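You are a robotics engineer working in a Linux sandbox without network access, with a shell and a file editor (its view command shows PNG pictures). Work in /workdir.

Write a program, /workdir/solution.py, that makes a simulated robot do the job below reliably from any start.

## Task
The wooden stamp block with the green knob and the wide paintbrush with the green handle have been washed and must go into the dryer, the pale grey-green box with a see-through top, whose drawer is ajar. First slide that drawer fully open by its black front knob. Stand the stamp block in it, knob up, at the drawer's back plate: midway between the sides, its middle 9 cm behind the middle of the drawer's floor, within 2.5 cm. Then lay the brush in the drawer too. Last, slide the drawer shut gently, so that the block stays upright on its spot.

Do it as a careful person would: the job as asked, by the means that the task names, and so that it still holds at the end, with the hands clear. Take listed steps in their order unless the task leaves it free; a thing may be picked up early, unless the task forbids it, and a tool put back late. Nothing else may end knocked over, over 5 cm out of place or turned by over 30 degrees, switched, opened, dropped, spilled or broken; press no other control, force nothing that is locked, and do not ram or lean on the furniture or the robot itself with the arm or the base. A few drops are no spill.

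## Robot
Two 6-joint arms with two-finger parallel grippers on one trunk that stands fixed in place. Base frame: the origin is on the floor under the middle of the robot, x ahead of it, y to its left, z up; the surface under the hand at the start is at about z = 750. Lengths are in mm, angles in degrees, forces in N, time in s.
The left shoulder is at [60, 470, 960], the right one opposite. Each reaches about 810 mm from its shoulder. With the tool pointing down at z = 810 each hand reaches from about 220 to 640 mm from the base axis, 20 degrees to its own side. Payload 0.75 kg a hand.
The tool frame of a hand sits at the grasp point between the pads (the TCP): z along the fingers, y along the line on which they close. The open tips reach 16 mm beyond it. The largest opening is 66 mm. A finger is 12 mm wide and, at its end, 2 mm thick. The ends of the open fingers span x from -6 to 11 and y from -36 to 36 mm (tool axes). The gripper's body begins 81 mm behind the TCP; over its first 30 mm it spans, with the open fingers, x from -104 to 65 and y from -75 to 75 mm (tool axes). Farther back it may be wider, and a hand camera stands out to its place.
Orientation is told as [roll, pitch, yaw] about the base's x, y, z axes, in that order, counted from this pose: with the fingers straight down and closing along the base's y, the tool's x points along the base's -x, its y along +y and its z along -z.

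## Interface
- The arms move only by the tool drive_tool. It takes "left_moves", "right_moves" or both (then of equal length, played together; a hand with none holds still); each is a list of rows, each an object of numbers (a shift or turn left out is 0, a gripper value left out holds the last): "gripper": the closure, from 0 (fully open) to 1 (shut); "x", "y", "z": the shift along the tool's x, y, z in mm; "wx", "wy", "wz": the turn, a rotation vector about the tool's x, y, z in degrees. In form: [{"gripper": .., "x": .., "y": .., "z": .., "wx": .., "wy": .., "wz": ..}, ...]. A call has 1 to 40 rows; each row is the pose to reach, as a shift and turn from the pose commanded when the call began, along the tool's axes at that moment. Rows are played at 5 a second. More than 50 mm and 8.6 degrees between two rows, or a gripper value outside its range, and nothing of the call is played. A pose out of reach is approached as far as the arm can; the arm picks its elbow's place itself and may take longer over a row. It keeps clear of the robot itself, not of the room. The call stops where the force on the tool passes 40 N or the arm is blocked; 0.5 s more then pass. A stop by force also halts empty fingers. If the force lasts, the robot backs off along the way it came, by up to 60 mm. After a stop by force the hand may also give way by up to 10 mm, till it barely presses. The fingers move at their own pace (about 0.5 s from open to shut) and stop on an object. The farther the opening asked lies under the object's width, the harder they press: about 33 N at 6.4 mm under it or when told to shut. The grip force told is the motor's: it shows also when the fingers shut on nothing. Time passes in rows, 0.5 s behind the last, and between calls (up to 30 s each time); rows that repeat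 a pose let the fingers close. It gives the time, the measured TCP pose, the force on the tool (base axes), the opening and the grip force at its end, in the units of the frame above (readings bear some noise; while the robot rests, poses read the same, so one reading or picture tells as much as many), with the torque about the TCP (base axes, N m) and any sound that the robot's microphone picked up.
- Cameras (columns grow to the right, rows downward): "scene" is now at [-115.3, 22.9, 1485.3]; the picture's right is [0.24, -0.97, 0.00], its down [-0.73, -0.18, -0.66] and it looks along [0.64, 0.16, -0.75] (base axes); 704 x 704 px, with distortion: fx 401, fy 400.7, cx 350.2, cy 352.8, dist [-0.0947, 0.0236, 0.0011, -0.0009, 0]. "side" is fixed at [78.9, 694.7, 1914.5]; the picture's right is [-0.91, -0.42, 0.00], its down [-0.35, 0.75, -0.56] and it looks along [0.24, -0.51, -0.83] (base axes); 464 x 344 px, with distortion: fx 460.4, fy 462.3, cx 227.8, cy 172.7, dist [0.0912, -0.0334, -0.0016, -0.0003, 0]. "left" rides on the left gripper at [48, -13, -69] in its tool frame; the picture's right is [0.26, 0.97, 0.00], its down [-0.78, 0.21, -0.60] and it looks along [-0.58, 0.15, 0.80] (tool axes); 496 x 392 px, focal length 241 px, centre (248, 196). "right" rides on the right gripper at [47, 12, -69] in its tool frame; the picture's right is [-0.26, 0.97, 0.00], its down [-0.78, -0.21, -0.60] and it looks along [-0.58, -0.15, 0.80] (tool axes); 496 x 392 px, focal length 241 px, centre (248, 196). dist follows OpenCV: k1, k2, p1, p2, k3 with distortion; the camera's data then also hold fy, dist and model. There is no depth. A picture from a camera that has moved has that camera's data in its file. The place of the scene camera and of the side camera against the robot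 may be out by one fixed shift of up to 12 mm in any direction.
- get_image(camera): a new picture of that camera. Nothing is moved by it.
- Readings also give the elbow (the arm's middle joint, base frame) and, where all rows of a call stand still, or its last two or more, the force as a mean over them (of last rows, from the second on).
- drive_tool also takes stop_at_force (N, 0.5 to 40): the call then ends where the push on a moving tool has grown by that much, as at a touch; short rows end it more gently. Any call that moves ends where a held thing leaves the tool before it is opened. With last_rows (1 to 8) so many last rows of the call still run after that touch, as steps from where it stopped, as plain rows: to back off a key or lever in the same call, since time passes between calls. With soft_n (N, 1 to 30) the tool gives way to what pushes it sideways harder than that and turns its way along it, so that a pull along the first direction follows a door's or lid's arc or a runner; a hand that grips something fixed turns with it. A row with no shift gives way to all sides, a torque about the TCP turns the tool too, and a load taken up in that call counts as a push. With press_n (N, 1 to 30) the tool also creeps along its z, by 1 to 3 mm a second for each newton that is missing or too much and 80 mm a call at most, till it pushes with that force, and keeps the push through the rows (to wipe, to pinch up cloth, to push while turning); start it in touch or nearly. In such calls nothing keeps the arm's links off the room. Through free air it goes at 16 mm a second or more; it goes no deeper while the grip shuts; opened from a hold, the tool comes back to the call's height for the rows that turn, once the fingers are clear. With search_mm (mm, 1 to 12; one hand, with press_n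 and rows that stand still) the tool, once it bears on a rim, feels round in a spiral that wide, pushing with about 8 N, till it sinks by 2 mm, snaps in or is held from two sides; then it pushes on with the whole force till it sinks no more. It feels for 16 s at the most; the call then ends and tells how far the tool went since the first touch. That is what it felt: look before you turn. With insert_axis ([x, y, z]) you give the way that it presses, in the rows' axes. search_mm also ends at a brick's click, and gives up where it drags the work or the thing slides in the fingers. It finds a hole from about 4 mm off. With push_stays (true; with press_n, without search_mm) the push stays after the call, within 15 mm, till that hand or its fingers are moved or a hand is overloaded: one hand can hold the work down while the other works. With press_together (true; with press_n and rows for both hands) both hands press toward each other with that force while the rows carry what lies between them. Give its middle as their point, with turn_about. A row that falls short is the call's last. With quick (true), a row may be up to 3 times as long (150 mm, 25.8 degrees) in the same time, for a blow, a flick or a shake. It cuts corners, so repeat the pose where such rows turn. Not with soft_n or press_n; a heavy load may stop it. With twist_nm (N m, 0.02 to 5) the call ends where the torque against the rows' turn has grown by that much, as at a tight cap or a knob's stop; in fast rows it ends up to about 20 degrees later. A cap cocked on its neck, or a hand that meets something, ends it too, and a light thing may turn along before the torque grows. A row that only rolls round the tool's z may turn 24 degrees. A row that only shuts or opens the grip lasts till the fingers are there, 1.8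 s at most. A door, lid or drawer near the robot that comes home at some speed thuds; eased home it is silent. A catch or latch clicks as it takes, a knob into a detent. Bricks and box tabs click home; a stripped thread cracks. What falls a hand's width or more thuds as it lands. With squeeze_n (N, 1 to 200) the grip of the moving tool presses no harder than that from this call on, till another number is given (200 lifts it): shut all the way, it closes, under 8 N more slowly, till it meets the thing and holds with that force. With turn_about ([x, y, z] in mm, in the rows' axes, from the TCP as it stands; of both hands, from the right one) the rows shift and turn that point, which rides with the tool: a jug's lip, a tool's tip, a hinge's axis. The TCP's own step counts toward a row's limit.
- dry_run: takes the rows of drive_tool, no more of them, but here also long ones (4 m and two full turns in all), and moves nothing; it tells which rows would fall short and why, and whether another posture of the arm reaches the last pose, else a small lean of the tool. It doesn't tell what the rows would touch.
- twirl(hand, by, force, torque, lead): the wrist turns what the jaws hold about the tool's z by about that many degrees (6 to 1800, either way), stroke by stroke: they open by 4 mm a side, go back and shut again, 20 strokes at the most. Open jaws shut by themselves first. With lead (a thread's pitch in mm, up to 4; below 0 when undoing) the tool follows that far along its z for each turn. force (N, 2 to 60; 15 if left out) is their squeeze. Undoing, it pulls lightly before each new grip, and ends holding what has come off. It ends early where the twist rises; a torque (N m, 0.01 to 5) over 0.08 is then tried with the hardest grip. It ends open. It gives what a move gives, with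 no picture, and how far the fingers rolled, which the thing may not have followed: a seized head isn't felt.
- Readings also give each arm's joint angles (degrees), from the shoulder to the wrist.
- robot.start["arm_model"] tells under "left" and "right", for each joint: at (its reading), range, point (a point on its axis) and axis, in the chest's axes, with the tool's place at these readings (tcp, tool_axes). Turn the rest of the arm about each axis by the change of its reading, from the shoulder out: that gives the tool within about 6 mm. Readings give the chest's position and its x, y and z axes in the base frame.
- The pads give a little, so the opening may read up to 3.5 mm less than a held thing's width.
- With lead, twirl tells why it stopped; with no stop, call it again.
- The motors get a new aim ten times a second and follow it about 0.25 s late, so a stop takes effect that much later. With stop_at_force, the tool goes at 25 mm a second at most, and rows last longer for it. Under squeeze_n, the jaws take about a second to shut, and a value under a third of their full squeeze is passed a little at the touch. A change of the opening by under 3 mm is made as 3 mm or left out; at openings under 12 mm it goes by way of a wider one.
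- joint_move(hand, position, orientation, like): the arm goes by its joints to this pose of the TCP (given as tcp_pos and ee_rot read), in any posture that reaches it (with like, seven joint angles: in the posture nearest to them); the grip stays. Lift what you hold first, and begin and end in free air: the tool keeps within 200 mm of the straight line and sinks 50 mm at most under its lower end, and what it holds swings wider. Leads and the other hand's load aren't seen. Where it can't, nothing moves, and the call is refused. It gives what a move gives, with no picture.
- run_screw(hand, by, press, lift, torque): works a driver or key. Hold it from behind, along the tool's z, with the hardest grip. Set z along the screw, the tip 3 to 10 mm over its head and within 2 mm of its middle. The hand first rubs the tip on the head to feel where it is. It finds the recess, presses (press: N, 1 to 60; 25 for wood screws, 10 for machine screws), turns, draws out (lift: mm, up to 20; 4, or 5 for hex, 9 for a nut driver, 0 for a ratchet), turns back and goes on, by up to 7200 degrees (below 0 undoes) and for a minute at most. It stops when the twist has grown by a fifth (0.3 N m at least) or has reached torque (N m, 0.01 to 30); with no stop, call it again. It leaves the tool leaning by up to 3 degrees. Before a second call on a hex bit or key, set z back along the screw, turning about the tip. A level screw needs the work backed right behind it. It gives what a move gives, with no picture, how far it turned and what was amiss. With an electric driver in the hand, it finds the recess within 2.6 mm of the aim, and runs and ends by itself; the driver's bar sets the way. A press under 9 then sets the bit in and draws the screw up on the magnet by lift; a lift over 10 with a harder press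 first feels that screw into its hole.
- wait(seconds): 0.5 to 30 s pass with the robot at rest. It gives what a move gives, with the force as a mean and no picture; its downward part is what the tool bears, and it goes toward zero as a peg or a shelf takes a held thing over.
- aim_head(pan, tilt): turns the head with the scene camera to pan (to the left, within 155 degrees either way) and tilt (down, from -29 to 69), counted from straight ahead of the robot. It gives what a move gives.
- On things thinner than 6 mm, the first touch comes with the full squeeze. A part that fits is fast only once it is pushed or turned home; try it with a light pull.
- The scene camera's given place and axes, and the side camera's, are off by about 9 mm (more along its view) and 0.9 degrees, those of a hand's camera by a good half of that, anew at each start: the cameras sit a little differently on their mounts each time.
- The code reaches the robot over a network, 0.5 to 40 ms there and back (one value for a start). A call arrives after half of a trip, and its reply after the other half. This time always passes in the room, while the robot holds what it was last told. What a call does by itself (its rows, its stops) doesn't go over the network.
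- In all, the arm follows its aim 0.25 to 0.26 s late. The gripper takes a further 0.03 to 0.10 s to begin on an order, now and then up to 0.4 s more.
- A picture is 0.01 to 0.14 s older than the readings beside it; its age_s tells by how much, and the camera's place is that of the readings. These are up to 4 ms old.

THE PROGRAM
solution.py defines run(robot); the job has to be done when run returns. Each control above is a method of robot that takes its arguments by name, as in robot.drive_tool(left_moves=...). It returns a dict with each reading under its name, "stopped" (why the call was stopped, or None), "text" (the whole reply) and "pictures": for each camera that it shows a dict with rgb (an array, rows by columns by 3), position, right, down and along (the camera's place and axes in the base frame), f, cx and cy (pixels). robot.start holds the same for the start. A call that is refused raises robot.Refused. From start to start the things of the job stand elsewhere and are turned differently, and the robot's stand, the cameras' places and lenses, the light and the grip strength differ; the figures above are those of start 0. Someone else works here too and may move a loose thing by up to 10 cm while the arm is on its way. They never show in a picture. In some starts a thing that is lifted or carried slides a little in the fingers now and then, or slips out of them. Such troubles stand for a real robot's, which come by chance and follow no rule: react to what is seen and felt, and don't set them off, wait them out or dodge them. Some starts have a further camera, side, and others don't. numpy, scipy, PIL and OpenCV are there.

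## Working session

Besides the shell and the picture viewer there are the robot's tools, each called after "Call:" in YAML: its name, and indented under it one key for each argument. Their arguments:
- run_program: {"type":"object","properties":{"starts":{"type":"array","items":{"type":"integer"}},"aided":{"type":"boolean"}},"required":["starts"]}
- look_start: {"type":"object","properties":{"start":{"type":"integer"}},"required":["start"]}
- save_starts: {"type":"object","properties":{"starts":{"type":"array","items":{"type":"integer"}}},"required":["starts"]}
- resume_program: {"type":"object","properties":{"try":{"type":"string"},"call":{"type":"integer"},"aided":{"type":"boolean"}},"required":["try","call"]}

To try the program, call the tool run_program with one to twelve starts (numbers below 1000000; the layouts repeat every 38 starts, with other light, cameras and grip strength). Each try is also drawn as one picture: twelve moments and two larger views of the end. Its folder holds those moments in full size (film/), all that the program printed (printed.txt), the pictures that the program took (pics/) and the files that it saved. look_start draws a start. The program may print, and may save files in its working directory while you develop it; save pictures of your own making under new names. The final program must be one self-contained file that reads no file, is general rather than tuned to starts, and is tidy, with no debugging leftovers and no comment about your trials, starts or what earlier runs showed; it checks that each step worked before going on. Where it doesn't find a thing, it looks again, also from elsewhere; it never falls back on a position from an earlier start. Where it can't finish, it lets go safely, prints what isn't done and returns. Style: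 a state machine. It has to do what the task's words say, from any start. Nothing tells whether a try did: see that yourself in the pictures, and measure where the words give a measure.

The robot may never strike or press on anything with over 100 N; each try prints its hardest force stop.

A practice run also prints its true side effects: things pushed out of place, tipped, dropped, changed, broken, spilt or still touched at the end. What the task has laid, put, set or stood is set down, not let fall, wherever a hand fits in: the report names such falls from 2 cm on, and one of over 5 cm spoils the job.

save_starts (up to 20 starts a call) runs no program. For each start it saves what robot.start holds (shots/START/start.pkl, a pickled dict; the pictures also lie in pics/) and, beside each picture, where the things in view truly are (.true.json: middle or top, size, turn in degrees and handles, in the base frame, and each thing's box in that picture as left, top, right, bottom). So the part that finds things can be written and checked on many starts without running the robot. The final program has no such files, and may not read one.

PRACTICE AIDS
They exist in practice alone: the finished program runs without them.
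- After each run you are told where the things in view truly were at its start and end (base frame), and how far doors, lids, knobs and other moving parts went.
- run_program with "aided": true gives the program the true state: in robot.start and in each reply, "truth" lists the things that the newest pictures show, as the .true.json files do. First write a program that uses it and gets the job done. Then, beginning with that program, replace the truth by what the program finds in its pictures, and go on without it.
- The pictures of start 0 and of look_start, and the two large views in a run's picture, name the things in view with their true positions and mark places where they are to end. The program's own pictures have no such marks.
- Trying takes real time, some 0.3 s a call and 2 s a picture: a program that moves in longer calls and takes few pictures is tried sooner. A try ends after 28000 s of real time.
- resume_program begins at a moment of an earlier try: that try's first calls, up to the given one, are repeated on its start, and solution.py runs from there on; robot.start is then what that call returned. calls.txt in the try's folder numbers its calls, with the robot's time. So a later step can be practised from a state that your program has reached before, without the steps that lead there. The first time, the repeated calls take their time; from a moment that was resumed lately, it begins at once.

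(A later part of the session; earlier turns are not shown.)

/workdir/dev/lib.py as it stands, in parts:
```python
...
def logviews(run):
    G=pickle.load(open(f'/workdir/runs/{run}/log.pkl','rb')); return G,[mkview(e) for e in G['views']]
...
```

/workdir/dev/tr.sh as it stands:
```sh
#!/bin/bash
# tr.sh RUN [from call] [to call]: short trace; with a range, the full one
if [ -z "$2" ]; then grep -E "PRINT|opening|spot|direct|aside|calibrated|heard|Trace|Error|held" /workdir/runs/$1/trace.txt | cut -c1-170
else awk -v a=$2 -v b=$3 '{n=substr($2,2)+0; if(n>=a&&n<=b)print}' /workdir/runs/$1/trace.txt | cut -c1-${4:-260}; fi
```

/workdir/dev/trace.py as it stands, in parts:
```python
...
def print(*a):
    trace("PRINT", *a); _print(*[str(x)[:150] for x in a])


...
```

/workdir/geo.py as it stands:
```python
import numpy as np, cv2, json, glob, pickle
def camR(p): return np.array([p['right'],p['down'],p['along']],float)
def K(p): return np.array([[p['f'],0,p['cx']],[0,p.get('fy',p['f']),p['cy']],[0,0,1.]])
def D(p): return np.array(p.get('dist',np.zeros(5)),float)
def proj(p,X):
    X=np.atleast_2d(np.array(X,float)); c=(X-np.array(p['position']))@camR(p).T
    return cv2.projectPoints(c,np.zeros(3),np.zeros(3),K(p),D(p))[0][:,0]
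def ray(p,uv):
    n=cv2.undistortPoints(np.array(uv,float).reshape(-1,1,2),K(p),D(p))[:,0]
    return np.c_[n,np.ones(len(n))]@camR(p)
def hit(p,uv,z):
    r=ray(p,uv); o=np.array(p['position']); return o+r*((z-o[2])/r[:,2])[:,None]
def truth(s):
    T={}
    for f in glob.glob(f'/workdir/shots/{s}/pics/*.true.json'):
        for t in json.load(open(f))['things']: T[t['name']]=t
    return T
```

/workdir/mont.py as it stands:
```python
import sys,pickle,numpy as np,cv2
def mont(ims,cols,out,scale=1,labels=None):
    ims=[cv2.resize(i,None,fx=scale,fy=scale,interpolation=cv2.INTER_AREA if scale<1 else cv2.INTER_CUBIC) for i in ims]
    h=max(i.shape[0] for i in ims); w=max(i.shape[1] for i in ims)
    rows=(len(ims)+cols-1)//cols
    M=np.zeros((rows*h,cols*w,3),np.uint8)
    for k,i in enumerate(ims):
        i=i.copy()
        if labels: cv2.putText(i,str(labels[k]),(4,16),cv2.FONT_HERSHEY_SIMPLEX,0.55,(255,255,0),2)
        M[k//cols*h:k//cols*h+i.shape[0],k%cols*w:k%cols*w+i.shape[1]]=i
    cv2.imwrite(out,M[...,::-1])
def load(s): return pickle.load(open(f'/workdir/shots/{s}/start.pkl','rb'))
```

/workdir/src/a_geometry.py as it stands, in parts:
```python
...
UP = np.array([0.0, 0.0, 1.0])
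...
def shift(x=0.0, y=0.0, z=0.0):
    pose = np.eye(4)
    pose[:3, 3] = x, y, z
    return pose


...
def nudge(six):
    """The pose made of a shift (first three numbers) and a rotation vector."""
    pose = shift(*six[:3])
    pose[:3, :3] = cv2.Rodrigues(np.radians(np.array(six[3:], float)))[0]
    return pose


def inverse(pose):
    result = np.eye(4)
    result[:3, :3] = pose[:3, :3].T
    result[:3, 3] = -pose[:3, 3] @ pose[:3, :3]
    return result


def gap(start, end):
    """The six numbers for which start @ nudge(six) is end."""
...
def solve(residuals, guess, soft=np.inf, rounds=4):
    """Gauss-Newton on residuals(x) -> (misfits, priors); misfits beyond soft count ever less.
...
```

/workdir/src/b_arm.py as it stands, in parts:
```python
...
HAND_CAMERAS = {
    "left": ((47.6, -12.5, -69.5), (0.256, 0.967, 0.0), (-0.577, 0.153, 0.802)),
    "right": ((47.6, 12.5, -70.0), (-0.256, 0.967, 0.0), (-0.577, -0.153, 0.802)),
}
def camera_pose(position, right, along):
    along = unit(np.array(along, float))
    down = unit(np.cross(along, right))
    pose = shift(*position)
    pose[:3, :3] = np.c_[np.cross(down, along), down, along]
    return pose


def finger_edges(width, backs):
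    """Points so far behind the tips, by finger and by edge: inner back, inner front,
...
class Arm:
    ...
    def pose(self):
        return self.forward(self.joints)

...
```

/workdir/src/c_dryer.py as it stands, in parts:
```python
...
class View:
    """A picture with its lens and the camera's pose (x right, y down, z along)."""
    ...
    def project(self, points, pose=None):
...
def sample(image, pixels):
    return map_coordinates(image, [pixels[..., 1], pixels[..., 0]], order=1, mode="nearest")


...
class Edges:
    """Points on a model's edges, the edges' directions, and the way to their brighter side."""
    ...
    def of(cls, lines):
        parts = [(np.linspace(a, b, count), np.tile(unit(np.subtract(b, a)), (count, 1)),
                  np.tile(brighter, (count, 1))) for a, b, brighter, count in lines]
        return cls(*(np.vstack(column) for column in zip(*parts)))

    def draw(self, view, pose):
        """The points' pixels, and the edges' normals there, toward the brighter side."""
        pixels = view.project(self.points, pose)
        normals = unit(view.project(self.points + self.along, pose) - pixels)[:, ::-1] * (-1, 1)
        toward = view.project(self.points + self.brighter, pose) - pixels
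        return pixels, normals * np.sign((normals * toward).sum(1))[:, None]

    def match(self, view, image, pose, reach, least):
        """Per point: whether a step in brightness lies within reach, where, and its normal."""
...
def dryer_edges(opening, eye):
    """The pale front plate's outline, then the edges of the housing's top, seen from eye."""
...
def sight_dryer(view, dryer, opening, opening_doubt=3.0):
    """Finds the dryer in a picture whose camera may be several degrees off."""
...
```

```bash
cd /workdir && bash dev/tr.sh 018_start2 88 145 200 | cut -c8-
```

```text
c88  PICK_UP     look 27 right
c88  PICK_UP     calibrated [-0.1 -2.2  1.9  0.4 -0.8 -5. ] opening 206.3 [674.8 136.1 748.8] -0.2
c89  PICK_UP       r 9  [ 283.2 -164.8  833.8] F [1.2 1.7 4. ] w 66.0 0.1 
c90  PICK_UP     look 28 right
c90  PICK_UP        grades [0.92, 0.92, 0.74]
c90  PICK_UP     spot brush [-401.4 -299.5    5.8] up0.02 hx98 hz98 [ 272.2 -161.7  754.6]
c91  PICK_UP       r 5  [ 275.5 -163.3  796.7] F [2.5 0.7 4.8] w 66.0 0.1 
c91  PICK_UP        line err [-0.1 -1.2 -0.4] [0.1 0.1 0.1]
c92  PICK_UP     look 29 right
c92  PICK_UP        grades [0.9, 0.9, 0.65]
c92  PICK_UP     spot brush [-400.7 -299.6    5.8] up0.02 hx98 hz98 [ 272.9 -161.8  754.6]
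c93  PICK_UP       r 3 g0.52 [ 274.5 -163.2  796. ] F [1.3 2.1 5.3] w 32.0 0.1 
c94  PICK_UP       r 4  [ 276.1 -156.2  776.5] F [-6.8 -8.6  4.7] w 32.0 0.0 
c94  PICK_UP        line err [ 0.8  0.6 -0. ] [ 0.   0.1 -0.1]
c95  PICK_UP       r 4  [ 276.  -155.4  766.8] F [ 0.2 -1.9 18.6] w 31.3 0.0 
c95  PICK_UP        line err [1.1 1.1 2.8] [ 0.2 -0.4  0.1]
c96  PICK_UP       r 1  [ 276.2 -155.4  766.8] F [-0.4 -2.6 21.8] w 30.8 0.1 
c97  PICK_UP       r 1  [ 276.4 -155.4  766.8] F [-0.5 -3.9 29.9] w 30.6 0.1 
c97  PICK_UP     felt True
c98  PICK_UP       r 1  [ 276.  -155.4  766.8] F [-1.6 -2.2 13.1] w 31.1 0.1 
c98  PICK_UP     touched 8.2
c99  PICK_UP       r 3 g0.74 [ 276.1 -155.3  766.8] F [ 3.5  3.4 10.8] w 18.6 3.5 
c100 PICK_UP       r 1  [ 276.2 -155.3  766.8] F [-0.3 -1.3 19.8] w 18.6 3.7 
c100 PICK_UP     felt True
c101 PICK_UP       r 1  [ 276.1 -155.3  766.8] F [ 0.7  0.9 11.8] w 18.6 2.7 
c102 PICK_UP       r 4 g1.00 [ 276.  -154.9  766.8] F [ 2.3  2.8 10.7] w 10.8 22.7 
c103 PICK_UP       r 8  [ 277.  -154.2  837.3] F [ -1.8  -1.3 -10. ] w 10.8 23.3 
c103 PICK_UP        line err [-0.1  0.8 -0.7] [-0.1  0.1 -0.2]
c104 PICK_UP     look 30 right
c104 SET_DOWN    ENTER
c105 SET_DOWN      r 6  [297.5 -78.5 826.7] F [ -7.1 -12.6   1.2] w 10.8 22.5 
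c105 SET_DOWN    carried peak 93
c106 SET_DOWN    look 31 right
c107 SET_DOWN      r 6  [296.7 -79.1 780.3] F [2.  3.4 5.6] w 10.8 22.6 
c107 SET_DOWN       line err [ 1.1 -0.9 -2.1] [-0.   0.3  0.1]
c108 SET_DOWN      r 2  [294.3 -79.9 779. ] F [ 7.6  9.6 -2.4] w 10.8 23.0 
c108 SET_DOWN       line err [-1.5 -1.4 -3.7] [-0.2  0.3 -0.2]
c109 SET_DOWN      r 2  [295.  -77.8 782.8] F [-0.6 -1.3 -9.2] w 10.8 23.5 
c109 SET_DOWN       line err [-1.   0.4  0.1] [-0.4  0.3  0.1]
c110 SET_DOWN      r 4  [297.2 -78.3 773.4] F [1.2 3.8 5.7] w 10.8 23.2 
c110 SET_DOWN       line err [ 0.8 -0.4  0.6] [ 0.2 -0.  -0.2]
c111 SET_DOWN      r 3  [297.1 -78.  767.2] F [ 0.  -1.  10.3] w 10.8 22.6 
c111 SET_DOWN       line err [1.1 0.1 3.4] [ 0.3 -0.2  0. ]
c112 SET_DOWN      r 1  [297.7 -77.3 766.6] F [-4.2 -7.5 13.7] w 10.8 22.6 
c113 SET_DOWN      r 1  [297.7 -77.2 766.6] F [-4.8 -9.4 16.8] w 10.8 22.7 
c113 SET_DOWN    felt True
c114 SET_DOWN      r 1  [297.7 -77.  766.6] F [3.1 3.7 8.5] w 10.8 22.7 
c115 SET_DOWN    look 32 right
c115 SET_DOWN    touched 7.9
c116 SET_DOWN      r 4 g0.52 [297.5 -76.9 766.7] F [-1.1 -2.1 -0.8] w 32.0 0.1 
c117 SET_DOWN      r 8  [297.5 -91.6 839.9] F [ 0.7  2.4 -9.6] w 32.0 0.0 
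c117 SET_DOWN       line err [-1. -2. -2.] [-0.2  0.5  0.1]
c118 SET_DOWN      r 3 g0.00 [297.3 -91.8 840.7] F [-1.7 -0.5 -9. ] w 66.0 0.1 
c118 LAY_BRUSH   ENTER
c119 LAY_BRUSH     r 21  [ 257.1 -523.  1072.5] F [10.8 -1.5  5.7] w 66.0 0.1 
c120 LAY_BRUSH     l 20  [408.8 135.1 877.7] F [-7.9 10.9  3.2] w 66.0 0.0 
c121 LAY_BRUSH   look 33 left
c121 LAY_BRUSH      knob [-228.5   -0.4   58. ]
c121 LAY_BRUSH   opening 205.0
c122 LAY_BRUSH     l 12  [258.8 -47.7 906.4] F [-6.6 21.1 -1.9] w 66.0 0.0 
c123 LAY_BRUSH   look 34 left
c123 LAY_BRUSH      grades [0.95, 0.94, 0.9]
c123 LAY_BRUSH   spot brush [-374.4 -221.     5.8] up0.02 hx87 hz87 [299.5 -83.4 754.6]
c123 LAY_BRUSH   direct 4.7 0s [-113.    16.    22.8] up0.02 hx90 hz90
c123 PICK_UP     ENTER
c124 PICK_UP       l 34  [292.3 -29.3 826.7] F [ 0.9 -3.1  4.2] w 66.0 0.1 
c125 PICK_UP     look 35 left
c125 PICK_UP        grades [-0.11]
c125 PICK_UP     spot brush False False
c125 PICK_UP     PRINT Could not pick a thing up: the brush is no longer there
c125 RECOVER     ENTER
c126 RECOVER       l 8  [297.2  -2.6 897.7] F [  9.5 -17.4  -2.4] w 66.0 0.0 
c126 RECOVER        line err [0.3 0.7 1.4] [0.  0.2 0.1]
c127 RECOVER       l 3 g0.00 [297.2  -2.1 897.6] F [  9.3 -16.9  -2.5] w 66.0 0.2 
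c127 LAY_BRUSH   ENTER
c128 LAY_BRUSH     l 22  [411.5 133.8 880.9] F [ 10.4 -13.9  -3.2] w 66.0 0.1 
c129 LAY_BRUSH   look 36 left
c129 LAY_BRUSH      knob [-228.5    0.5   58. ]
c129 LAY_BRUSH   opening 205.0
c130 LAY_BRUSH     l 12  [262.2 -48.8 904.7] F [-6.3 20.  -2.8] w 66.0 0.0 
c131 LAY_BRUSH   look 37 left
c131 LAY_BRUSH      grades [0.89, 0.86, -0.11]
c131 LAY_BRUSH   spot brush [-301.4 -266.5    5.8] up0.02 hx89 hz89 [ 372.3 -129.1  754.6]
c131 LAY_BRUSH   direct 78.8 0s [-113.    16.    22.8] up0.02 hx90 hz90
c132 LAY_BRUSH     l 26  [ 250.   533.  1071.5] F [8.8 0.6 4.7] w 66.0 0.1 
c133 LAY_BRUSH   look 38 scene
c133 LAY_BRUSH   aside 6.7 5s ('right', '[-370.  -180.     5.8] up0.02 hx90 hz90')
c133 PICK_UP     ENTER
c134 PICK_UP       r 21  [ 375.8 -124.4  830.4] F [ -9.6 -11.5   2.9] w 66.0 0.1 
c135 PICK_UP     look 39 right
c135 PICK_UP        grades [0.93, 0.92, 0.71]
c135 PICK_UP     spot brush [-308.1 -263.6    5.8] up0.02 hx89 hz89 [ 365.6 -126.2  754.6]
c136 PICK_UP       r 5  [ 367.  -121.3  792.4] F [2.7 1.5 5.6] w 66.0 0.0 
c136 PICK_UP        line err [-1.4 -0.5 -1.5] [-0.3  0.5 -0.3]
c137 PICK_UP     look 40 right
c137 PICK_UP        grades [0.9, 0.9, 0.64]
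c137 PICK_UP     spot brush [-308.1 -264.1    5.8] up0.02 hx89 hz89 [ 365.6 -126.7  754.6]
c138 PICK_UP       r 3 g0.52 [ 366.2 -120.9  790.8] F [-2.8 -2.2  3.2] w 32.0 0.1 
c139 PICK_UP       r 4  [ 367.9 -122.7  771.4] F [2.7 3.7 5.6] w 32.0 0.1 
c139 PICK_UP        line err [-0.2 -1.4 -1.8] [-0.   0.3 -0.3]
c140 PICK_UP       r 3  [ 367.6 -122.9  765.5] F [-10.4 -11.9  15.3] w 31.3 0.0 
c140 PICK_UP        line err [ 0.5 -1.8  5.6] [-0.   0.3  0. ]
c141 PICK_UP       r 1  [ 367.8 -122.9  765.4] F [ -9.3 -11.1  18.9] w 30.8 0.1 
c142 PICK_UP       r 1  [ 367.9 -122.8  765.4] F [-10.2 -12.6  21.7] w 30.8 0.0 
c142 PICK_UP     felt True
c143 PICK_UP       r 1  [ 367.6 -122.9  765.4] F [-0.9 -1.   9.2] w 31.1 0.0 
c143 PICK_UP     touched 10.6
c143 PICK_UP     PRINT Could not pick a thing up: the fingers do not get down beside the brush
c143 RECOVER     ENTER
c144 RECOVER       r 3 g0.35 [ 364.8 -122.1  765.7] F [-0.4  2.  12.3] w 41.6 0.1 
c145 RECOVER       r 8  [ 366.6 -121.9  842.2] F [-1.9 -1.3 -8.7] w 43.2 0.0 
c145 RECOVER        line err [ 0.9 -1.2  0.9] [ 0.1 -0.1 -0.1]
```

```bash
cd /workdir && cat dev/m.py; cat dev/lib.py; ls dev
```

```text
"""m.py RUN [indices]: montage of logged views"""
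from lib import *
G,V=logviews(sys.argv[1]); idx=[int(a) for a in sys.argv[2:]] or range(len(V))
ims=[cv2.resize(V[i].rgb,(496,392)) if V[i].arm is None else V[i].rgb[::-1,::-1].copy() for i in idx]
n=len(ims); mont(ims,5 if n>12 else 4 if n>6 else 3,'/workdir/v/a.png',0.6 if n>12 else 0.75 if n>6 else 1,[V[i].tag for i in idx])
import glob,sys,types,pickle,os
import numpy as np, cv2
sys.path.insert(0,'/workdir')
np.set_printoptions(precision=2,suppress=True,linewidth=200)
S=types.ModuleType('S'); sys.modules['S']=S
for p in sorted(glob.glob('/workdir/src/*.py')):
    exec(compile(open(p).read(),p,'exec'),S.__dict__)
globals().update({k:v for k,v in S.__dict__.items() if not k.startswith('__')})
from mont import mont,load
from geo import truth
class FakeRobot:
    class Refused(Exception): pass
    def __init__(s,start): s.start=start
def true_dryer(T):
    d=T['dryer drawer'];a=-np.array(d['axis'],float);a/=np.linalg.norm(a)
    o=np.array(d['handles'][0])+a*(27+d['now'])-[0,0,58]
    return shift(*o)@turn('z',heading(a))
def mkview(e):
    v=View(e['pic']); v.pose=e['pose']; v.tag=e['tag']; v.truth=e['truth']
    if e['side']:
        v.arm=types.SimpleNamespace(side=e['side'],mount=e['mount']); v.width=e['width']; v.read=e['read']; v.hide_fingers()
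    return v
def logviews(run):
    G=pickle.load(open(f'/workdir/runs/{run}/log.pkl','rb')); return G,[mkview(e) for e in G['views']]
def plane(v,o,ax,ay,xr,yr,k=6):
    X,Y=np.meshgrid(np.arange(*xr,1/k),np.arange(*yr,1/k)); P=np.array(o)+X[...,None]*ax+Y[...,None]*np.array(ay)
    q=v.project(P).astype(np.float32); im=cv2.remap(v.rgb,q[...,0],q[...,1],cv2.INTER_CUBIC)
    im=np.clip(im*1.5,0,255).astype(np.uint8)
    for x in range(int(np.ceil(xr[0]/10)*10),xr[1],10): im[::4,int((x-xr[0])*k)]=(255,255,0) if x==0 else (255,255,255)
    for y in range(int(np.ceil(yr[0]/10)*10),yr[1],10): im[int((y-yr[0])*k),::4]=(255,255,0) if y==0 else (255,255,255)
    return im[::-1].copy()
def overlay(v,shape,pose,size=400,mask=None):
    q=v.project(apply(pose,shape.ring_points)); c=(q.reshape(-1,2).min(0)+q.reshape(-1,2).max(0))/2; h=max(np.ptp(q.reshape(-1,2),axis=0).max()*.65,22)+8
    k=size/2/h; A=np.array([[k,0,size/2-k*c[0]],[0,k,size/2-k*c[1]]])
    im=np.clip(cv2.warpAffine(v.rgb,A,(size,size),flags=cv2.INTER_CUBIC)*1.4,0,255).astype(np.uint8)
    m=cv2.warpAffine((green_mask(v) if mask is None else mask).astype(np.uint8),A,(size,size),flags=cv2.INTER_NEAREST)
    cv2.drawContours(im,cv2.findContours(m,cv2.RETR_LIST,cv2.CHAIN_APPROX_NONE)[0],-1,(0,255,0),1)
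    s=np.zeros((size,size),np.uint8)
    for pr in zip(q,q[1:]): cv2.fillConvexPoly(s,cv2.convexHull((np.vstack(pr)*k+A[:,2]).round().astype(np.int32)),1)
    cv2.drawContours(im,cv2.findContours(s,cv2.RETR_LIST,cv2.CHAIN_APPROX_NONE)[0],-1,(255,0,255),1)
    if shape is STAMP:
        b=v.project(apply(pose,box_points(*STAMP.boxes[0],np.inf)))*k+A[:,2]
        cv2.polylines(im,[cv2.convexHull(b.round().astype(np.int32))],True,(0,255,255),1)
    return im
def scatter(pts,title,w=380,h=260,yr=None):
    """pts: (x,y,colour)"""
    im=np.full((h,w,3),255,np.uint8)
    if not pts: return im
    X=np.array([p[0] for p in pts]);Y=np.array([p[1] for p in pts]); x0,x1=X.min()-1e-6,X.max()+1e-6; y0,y1=yr or (Y.min()-.05,Y.max()+.05)
    fx=lambda x:int(35+(x-x0)/(x1-x0)*(w-45)); fy=lambda y:int(h-18-(y-y0)/(y1-y0)*(h-36))
    st=10**np.floor(np.log10((y1-y0)/2)); st*=5 if (y1-y0)/st>14 else 2 if (y1-y0)/st>8 else 1
    for y in np.arange(np.ceil(y0/st)*st,y1,st): cv2.line(im,(35,fy(y)),(w,fy(y)),(220,220,220),1); cv2.putText(im,'%.1f'%y,(0,fy(y)+4),0,.38,(0,0,0),1)
    for x in np.linspace(x0,x1,5): cv2.putText(im,'%.0f'%x,(fx(x)-12,h-4),0,.38,(0,0,0),1)
    for x,y,c in pts: cv2.circle(im,(fx(x),fy(y)),2,c,-1)
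    cv2.putText(im,title,(40,12),0,.42,(0,0,0),1); return im
drop.py
e1.py
ed.py
fallback_014.py
fallen.py
grade.py
inh.py
inhand.py
knobtest.py
lag.py
lib.py
log.py
m.py
plan.py
probe1.py
s1.py
s2.py
s3.py
s4.py
s5.py
s6.py
s7.py
s8.py
s9.py
slides.py
sp.py
st.sh
sv.pkl
t1.py
t2.py
t3.py
tr.sh
trace.py
```

```bash
cd /workdir && for r in runs/01[1-8]*; do [ -f $r/trace.txt ] || continue; awk -v n=$(basename $r) '($4=="l"||$4=="r"){side=$4} $4=="touched"{s=s" "side substr($3,1,1) $5} $4=="calibrated"{c++; if(c==2){cal=substr($0,index($0,"["),36)}} END{print n, s, cal}' $r/trace.txt; done | sed 's/_start/:/' | cut -c1-150
```

```text
011:10  lS0.4 lP-1.0 lS-0.5 
011:11  lS-1.0 lP-0.1 lS0.3 
011:13  lS1.0 lP0.3 lS0.6 
011:14  lS-1.0 lP3.8 lS3.6 
011:3  lS0.8 lP3.1 lS1.5 
011:9  lS0.6 rP1.5 rS0.9 lP1.3 lS1.6 [-0.2 -0.1 -0.2 -0.6  0.6  1.8] open
012:15  lP0.4 lS-1.3 lS1.1 lP-1.5 lS0.7 
012:16  rP-0.3 rS0.4 lS-0.6 lP2.2 lS0.6 [-0.2 -0.  -0.   1.2 -1.5 -1.2] open
012:17  lP1.9 lS0.9 lS-1.1 lP0.5 lS-0.7 
012:18  lP1.2 lS4.0 lS-1.7 lP2.5 lS1.1 
012:19  lP2.3 lS2.8 lS-3.2 lP3.5 lS-0.6 
012:20  lS-1.4 rP-1.6 rS-1.2 lP-0.5 lS-0.4 [ 0.1 -0.2  0.5  2.7 -3.5  1.3] open
012:21  lS-1.5 lP2.7 lS-2.0 
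012:22  lS-1.3 lP4.2 lS0.1 
012:23  lS1.0 lP-0.2 lS1.9 
012:24  lS0.4 rP0.3 rS-1.3 lP1.4 lS1.3 [-0.8  0.4 -0.6  0.6  0.5 -4. ] open
013:25  
013:26  lP-0.1 lP-0.5 lS1.6 
013:28  [-0.6 -0.4 -0.1  2.8 -0.4  1.8] open
013:29  
013:30  lP1.6 rP1.1 rS1.3 lS-0.0 lP2.3 lS2.3 [-0.7 -0.2 -0.3  0.5  0.9 -2.1] open
013:31  lS0.8 lP3.2 lP2.7 lS0.9 
015:63  lS5.5 rP0.5 rS1.5 lP0.4 lS2.2 [ 0.   0.3 -0.3  0.9 -0.3 -1.6] open
015:64  lP-1.0 lS-1.2 lS1.1 lP-0.7 lS0.2 
015:65  lS0.5 lP-2.2 lS-4.6 
015:66  lS-0.3 rP0.2 rS0.9 lP-1.1 lS-0.0 [ 0.8  0.5 -0.5 -3.3  0.4  0.8] open
015:67  lS1.2 rP-0.2 rS-0.0 lP0.5 lS1.3 [ 0.2  0.   0.3  0.8 -1.8  2.4] open
015:68  lP2.6 lS0.8 lS0.2 lP0.5 lS2.5 
015:70  lP0.4 lS-1.5 lS4.1 lP-0.3 lS1.5 
015:71  lS-2.3 lP1.7 lS1.4 
015:72  lS1.0 rP3.8 rS2.8 lP0.9 lS1.7 [ 0.8 -0.1 -0.2 -3.1  0.5 -1.9] open
015:73  lP3.1 lS0.1 lS-2.3 lP1.1 lS0.3 
015:74  lS0.9 rP2.4 rS1.3 lP0.4 lS-0.2 [-0.7 -0.1 -0.1  2.4  0.1 -1.7] open
015:75  lS2.2 lP0.9 lS1.6 
016:12  lS-1.0 lP0.5 lP0.0 lS-1.2 
016:2  lS0.1 rP8.5 rP9.0 rS10.1 lP1.7 lS8.7 lP3.1 lS2.2 lP2.4 lS1.8 [-0.1 -2.1  1.8  0.2 -0.8 -4.8] open
016:25  
016:26  lP-0.2 lP-0.6 lS1.2 lS-1.5 lP0.6 lS1.9 
016:28  lS0.8 rP0.5 lP-0.3 lS0.6 [ 0.8  0.5 -0.5 -3.2  0.3  0.6] open
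016:29  lP-0.6 lS-3.4 lS1.5 rP0.5 lP1.5 lS3.7 [ 0.3 -0.3  0.6  0.8 -1.8  2.3] open
018:12  lS-0.9 lS-2.2 lP0.6 lS-0.5 
018:2  lS-1.6 rP8.2 rS7.9 rP10.6 rP10.5 rP10.3 rP9.4 rP9.7 [-0.1 -2.2  1.9  0.4 -0.8 -5. ] open
018:27  lS2.1 lP-1.6 lS-0.9 
018:35  lP2.6 lS2.5 lS-0.7 lP2.2 lS0.7 
018:36  lS-0.6 lP-0.0 lS1.4 
018:5  lS-0.0 rP-1.2 rS0.4 lP-0.2 lS2.4 [ 0.6  0.6 -0.4 -0.9 -1.  -3.5] open
```

```bash
cd /workdir/dev && cat > cal1.py <<'EOF'
from lib import *
run=sys.argv[1]; G,V=logviews(run)
D=G['dryer']; print('values',G['values'][:10],'\nL',G['values'][10:22],'\nR',G['values'][22:])
T={t['name']:t for t in G['views'][0]['truth']} if isinstance(G['views'][0]['truth'],list) else None
for side in ('left','right'):
    e=[e for e in G['views'] if e['side']==side]
    if e: print(side,'mount gap',gap(camera_pose(*HAND_CAMERAS[side]),e[-1]['mount']), e[-1]['mount'][:3,3])
ims=[]
for i in map(int,sys.argv[2:]):
    v=V[i]; e=G['views'][i]
    s=sight_dryer(v,D,e['opening'],3)
    im=v.rgb.copy()
    if s:
        print(i,e['read'],'open %.1f'%s.opening,s.plate_hits,s.housing_hits,'%.2f'%s.share,'cam',s.pose[:3,3],'gap',gap(s.pose,inverse(D)@v.pose),'w',np.linalg.norm(s.weight@gap(s.pose,inverse(D)@v.pose)).round(1))
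        ed=dryer_edges(s.opening,s.pose[:3,3])
        for q in v.project(ed.points,s.pose): cv2.circle(im,tuple(q.round().astype(int)),1,(255,0,255),-1)
    else: print(i,None)
    ims.append(im[::-1,::-1].copy())
mont(ims,3,'/workdir/v/a.png',1,sys.argv[2:])
EOF
python3 cal1.py 018_start2 23 24 25 26 27 28
```

```text
values [  5.82  -2.04  -1.17  -0.54  -2.73 -11.36  -3.16   0.01   0.2    0.25] 
L [-2.85 -0.28 -0.02  6.6   0.74 -0.79  0.34 -0.04  0.1  -0.19 -0.12 -0.19] 
R [-0.14 -2.16  1.88  0.4  -0.79 -4.98 -0.23  0.15 -0.54  0.26  0.12  0.08]
left mount gap [ -0.99  -3.98 -11.85   0.05   0.04   0.51] [ 57.28 -16.08 -76.63]
right mount gap [ 2.18 -4.72 13.61  0.45 -1.2   1.  ] [ 42.85  13.49 -56.27]
23 [ 56.   22.6  70.5   1.5  62.3 -23.6] open 207.1 81 40 0.96 cam [-338.84 -209.53  315.38] gap [ 1.02 -6.58  2.02 -0.64 -0.02 -0.28] w 3.4
24 [ 79.4  14.9 108.2 -66.   32.5 110.7] open 203.3 81 93 0.94 cam [-502.64 -162.57  204.46] gap [-2.    5.06  5.6   0.06  0.03  0.18] w 2.8
25 [ 77.   35.9  69.2 -39.4  58.2  54.2] open 203.3 88 61 0.95 cam [-451.27  -98.26  210.27] gap [-4.43  2.79  4.66  0.18  0.15  0.04] w 2.3
26 [ 60.4   9.  103.7  -1.6  27.5  22. ] open 205.4 86 56 0.93 cam [-418.91 -218.63  256.27] gap [ 0.17 -0.96  2.97 -0.03 -0.   -0.03] w 1.7
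27 [ 55.4   8.2 105.9   5.5  26.  -27.9] open 207.3 82 67 0.90 cam [-370.86 -260.77  250.82] gap [ 0.25 -5.02  3.69 -0.43 -0.04 -0.14] w 3.3
28 None
```

View /workdir/v/a.png

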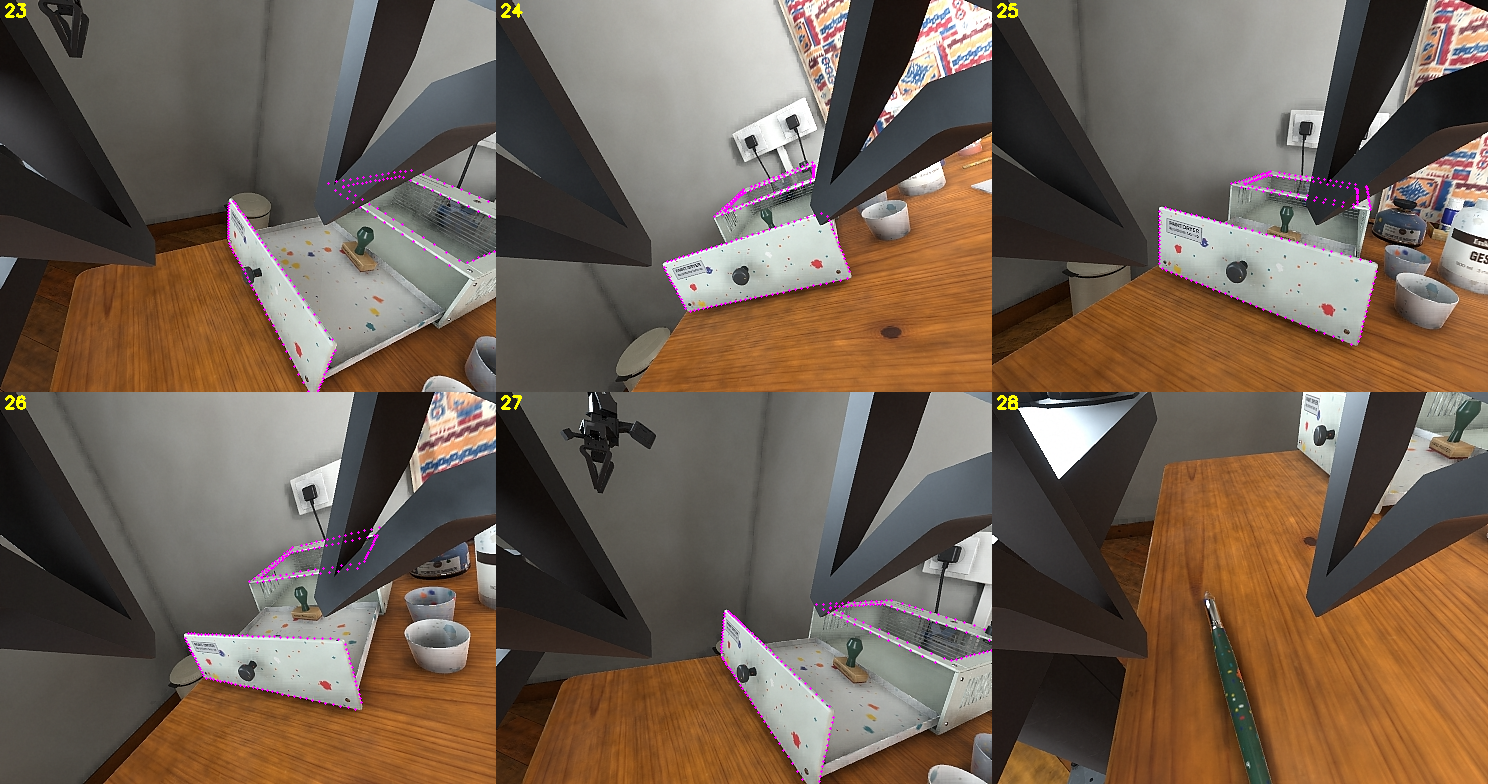

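```bash
cd /workdir/dev && cat > cal2.py <<'EOF'
from lib import *
run=sys.argv[1]; G,V=logviews(run); ims=[]
for grp in sys.argv[2:]:
    idx=list(map(int,grp.split(',')))
    v=V[idx[0]]; m=G['views'][idx[-1]]['mount']; m=[e for e in G['views'] if e['side']==v.arm.side][-1]['mount']
    b=np.max([V[i].rgb for i in idx],axis=0); b=cv2.resize(b,None,fx=2,fy=2,interpolation=cv2.INTER_CUBIC)
    for f in finger_edges(v.width,(0,20,35,50,70)):
        for e in f: cv2.polylines(b,[(v.project(e,m)*2+.5).round().astype(np.int32)],False,(255,0,255),1)
    ims.append(b[::-1,::-1][:, :800].copy())
cv2.imwrite('/workdir/v/a.png',np.hstack(ims)[...,::-1])
EOF
python3 cal2.py 018_start2 23,24,25,26,27 1,2,3,4,5
```

```text
(no output)
```

View /workdir/v/a.png

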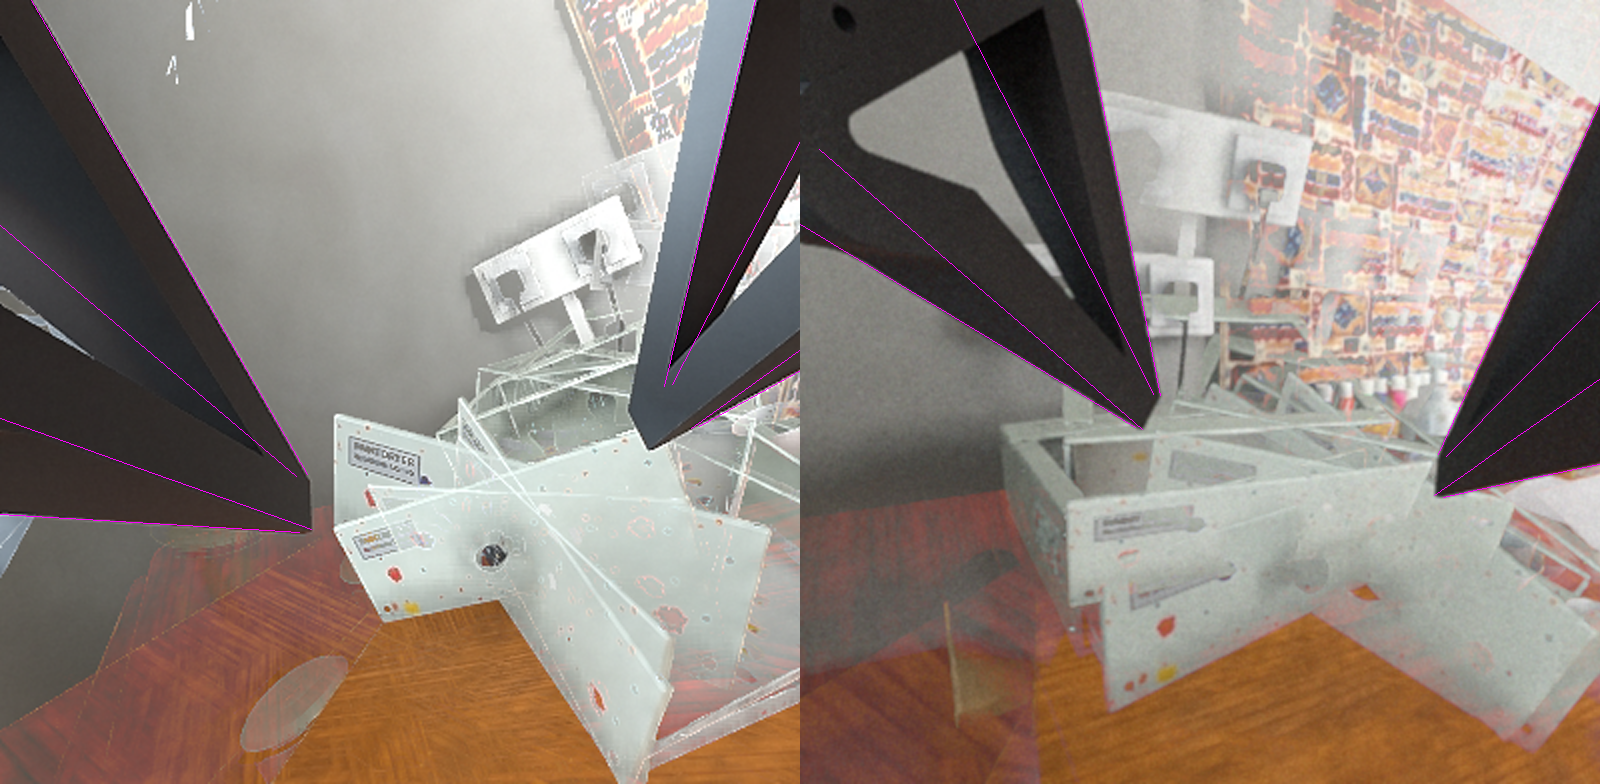

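```bash
cd /workdir/dev && cat > mounts.py <<'EOF'
from lib import *
import time
def sets():
    out=[]
    for f in sorted(glob.glob('/workdir/runs/0*/log.pkl')):
        try: G=pickle.load(open(f,'rb')); G['views'][0]['pic']
        except Exception: continue
        for side in ('left','right'):
            E=[e for e in G['views'] if e['side']==side]
            if len(E)>5 and all(e['width']>65 for e in E[:5]):
                out.append((f.split('/')[-2],side,[dict(pic=e['pic'],width=e['width']) for e in E[:5]],E[-1]['mount']))
    return out
if __name__=='__main__':
    s=sets(); pickle.dump(s,open('/tmp/mountsets.pkl','wb')); print(len(s), len({(r.split('start')[1],x) for r,x,_,_ in s}))
EOF
python3 mounts.py
cat > mt.py <<'EOF'
from lib import *
import time
S_=pickle.load(open('/tmp/mountsets.pkl','rb')); seen={}
for r,side,E,m in S_: seen[(r.split('start')[1],side)]=(r,side,E,m)
def views(side,E):
    out=[]
    for e in E:
        v=View(e['pic']); v.arm=types.SimpleNamespace(side=side); v.width=e['width']; out.append(v)
    return out
def hyps(views):
    view, nominal = views[0], camera_pose(*HAND_CAMERAS[views[0].arm.side])
    brightest = np.max([other.smooth[..., 0] for other in views], axis=0)
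    lines = []
    for side, finger in zip((1, -1), finger_edges(view.width, (0, 3, 35, 50))):
        tip = np.linspace(finger[0, 0], finger[1, 0], 6)
        lines += [(finger[0, 1], finger[0, 3], (-1, 0, 0), 16), (tip[1], tip[4], UP, 10),
                  (finger[2, 1], finger[2, 2], (0, side, 0), 12)]
    edges = Edges.of(lines)
    def contrast(step):
        pixels, normals = edges.draw(view, nominal @ shift(*step))
        return np.log((sample(brightest, pixels + 5 * normals) + 20)
                      / (sample(brightest, pixels - 5 * normals) + 20)).clip(-0.4, 0.4).mean()
    def refined(step):
        x = np.r_[step, 0, 0, 0]
        for reach in (8, 5, 3):
            found, pixels, normals = edges.match(view, brightest, nominal @ nudge(x), reach, 0.05)
            def residuals(x):
                misses = view.project(edges.points, nominal @ nudge(x)) - pixels
                return 2 * (misses * normals).sum(1)[found], x / (8, 8, 8, 0.35, 0.35, 0.35)
            x, misfits, _ = solve(residuals, x, reach / 2)
        return (np.abs(misfits) < 1.5).sum() / len(found), x
    steps = sorted(itertools.product(np.arange(-17.5, 18, 2.5), repeat=3), key=contrast)
    return sorted(map(refined, steps[-16:]), key=lambda h: -h[0]), nominal
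if __name__=='__main__':
  k=int(sys.argv[1])
  for r,side,E,m in list(seen.values())[k::2]:
    t=time.time(); H,nom=hyps(views(side,E)); old=gap(nom,m)
    other=next((h for h in H if np.linalg.norm((h[1]-H[0][1])[:3])>2.5),(0,None))
    d=np.linalg.norm((old-H[0][1])[:3]); agree=sum(np.linalg.norm((h[1]-H[0][1])[:3])<2.5 for h in H)
    print(r[:3]+':'+r.split('start')[1],side[0],'%.2f/%.2f n%d d%.1f'%(H[0][0],other[0],agree,d),(H[0][1].round(1) if d>1 or H[0][0]<.95 else ''),end=' | ',flush=True)
EOF
python3 mt.py 0 > /tmp/a.txt & python3 mt.py 1 > /tmp/b.txt; wait; cat /tmp/a.txt /tmp/b.txt
```

```text
85 61
009:0 l 1.00/0.75 n15 d0.0  | 018:2 l 0.99/0.89 n15 d0.0  | 010:6 l 1.00/0.84 n13 d0.1  | 018:27 l 1.00/0.78 n10 d0.0  | 010:1 l 1.00/0.66 n12 d0.1  | 010:3 r 1.00/0.84 n9 d0.1  | 018:5 l 1.00/0.86 n13 d0.0  | 010:7 l 1.00/0.80 n11 d0.0  | 011:10 l 1.00/0.78 n13 d0.0  | 011:13 l 1.00/0.70 n14 d0.1  | 011:9 l 1.00/0.84 n14 d0.0  | 012:16 l 1.00/0.79 n9 d0.1  | 012:17 l 1.00/0.78 n11 d0.0  | 012:19 l 1.00/0.74 n11 d0.0  | 012:20 r 0.97/0.72 n8 d0.1  | 012:22 l 1.00/0.84 n14 d0.0  | 012:24 l 0.99/0.83 n15 d0.1  | 016:25 l 1.00/0.87 n13 d0.0  | 016:28 l 1.00/0.84 n13 d0.0  | 013:30 l 1.00/0.68 n11 d0.0  | 013:31 l 1.00/0.00 n16 d0.2  | 015:63 r 1.00/0.74 n12 d0.1  | 015:65 l 0.99/0.82 n13 d0.1  | 015:66 r 1.00/0.84 n12 d0.1  | 015:67 r 0.99/0.75 n13 d0.2  | 015:70 l 1.00/0.67 n12 d0.2  | 015:72 l 1.00/0.00 n16 d0.1  | 015:73 l 1.00/0.86 n12 d0.0  | 015:74 r 0.99/0.86 n11 d0.0  | 016:28 r 0.99/0.72 n11 d0.1  | 018:36 l 1.00/0.78 n13 d0.0  | 012:15 l 0.99/0.64 n14 d0.3  | 018:2 r 1.00/0.82 n8 d14.1 [-3.6 -0.   1.6  0.4  0.  -0.2] | 018:12 l 0.99/0.78 n14 d0.0  | 018:35 l 1.00/0.67 n10 d0.0  | 011:3 l 0.99/0.79 n14 d0.0  | 010:4 l 0.99/0.83 n15 d0.0  | 018:5 r 0.97/0.82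 n14 d0.1  | 010:8 l 1.00/0.75 n13 d0.0  | 011:11 l 0.99/0.84 n13 d0.0  | 011:14 l 1.00/0.82 n15 d0.1  | 011:9 r 1.00/0.70 n14 d0.1  | 012:16 r 1.00/0.54 n14 d0.0  | 012:18 l 1.00/0.82 n10 d0.0  | 012:20 l 1.00/0.78 n11 d0.0  | 012:21 l 1.00/0.82 n14 d0.0  | 012:23 l 1.00/0.00 n16 d0.0  | 012:24 r 0.97/0.68 n12 d0.3  | 016:26 l 1.00/0.74 n15 d0.2  | 016:29 l 0.99/0.76 n15 d0.1  | 013:30 r 1.00/0.80 n9 d0.0  | 015:63 l 1.00/0.83 n12 d0.1  | 015:64 l 1.00/0.79 n12 d0.0  | 015:66 l 1.00/0.79 n15 d0.0  | 015:67 l 1.00/0.74 n11 d0.0  | 015:68 l 0.99/0.72 n13 d0.1  | 015:71 l 1.00/0.00 n16 d0.0  | 015:72 r 1.00/0.84 n12 d0.1  | 015:74 l 1.00/0.78 n12 d0.1  | 015:75 l 1.00/0.63 n14 d0.1  | 016:29 r 1.00/0.79 n12 d0.1  | 
```

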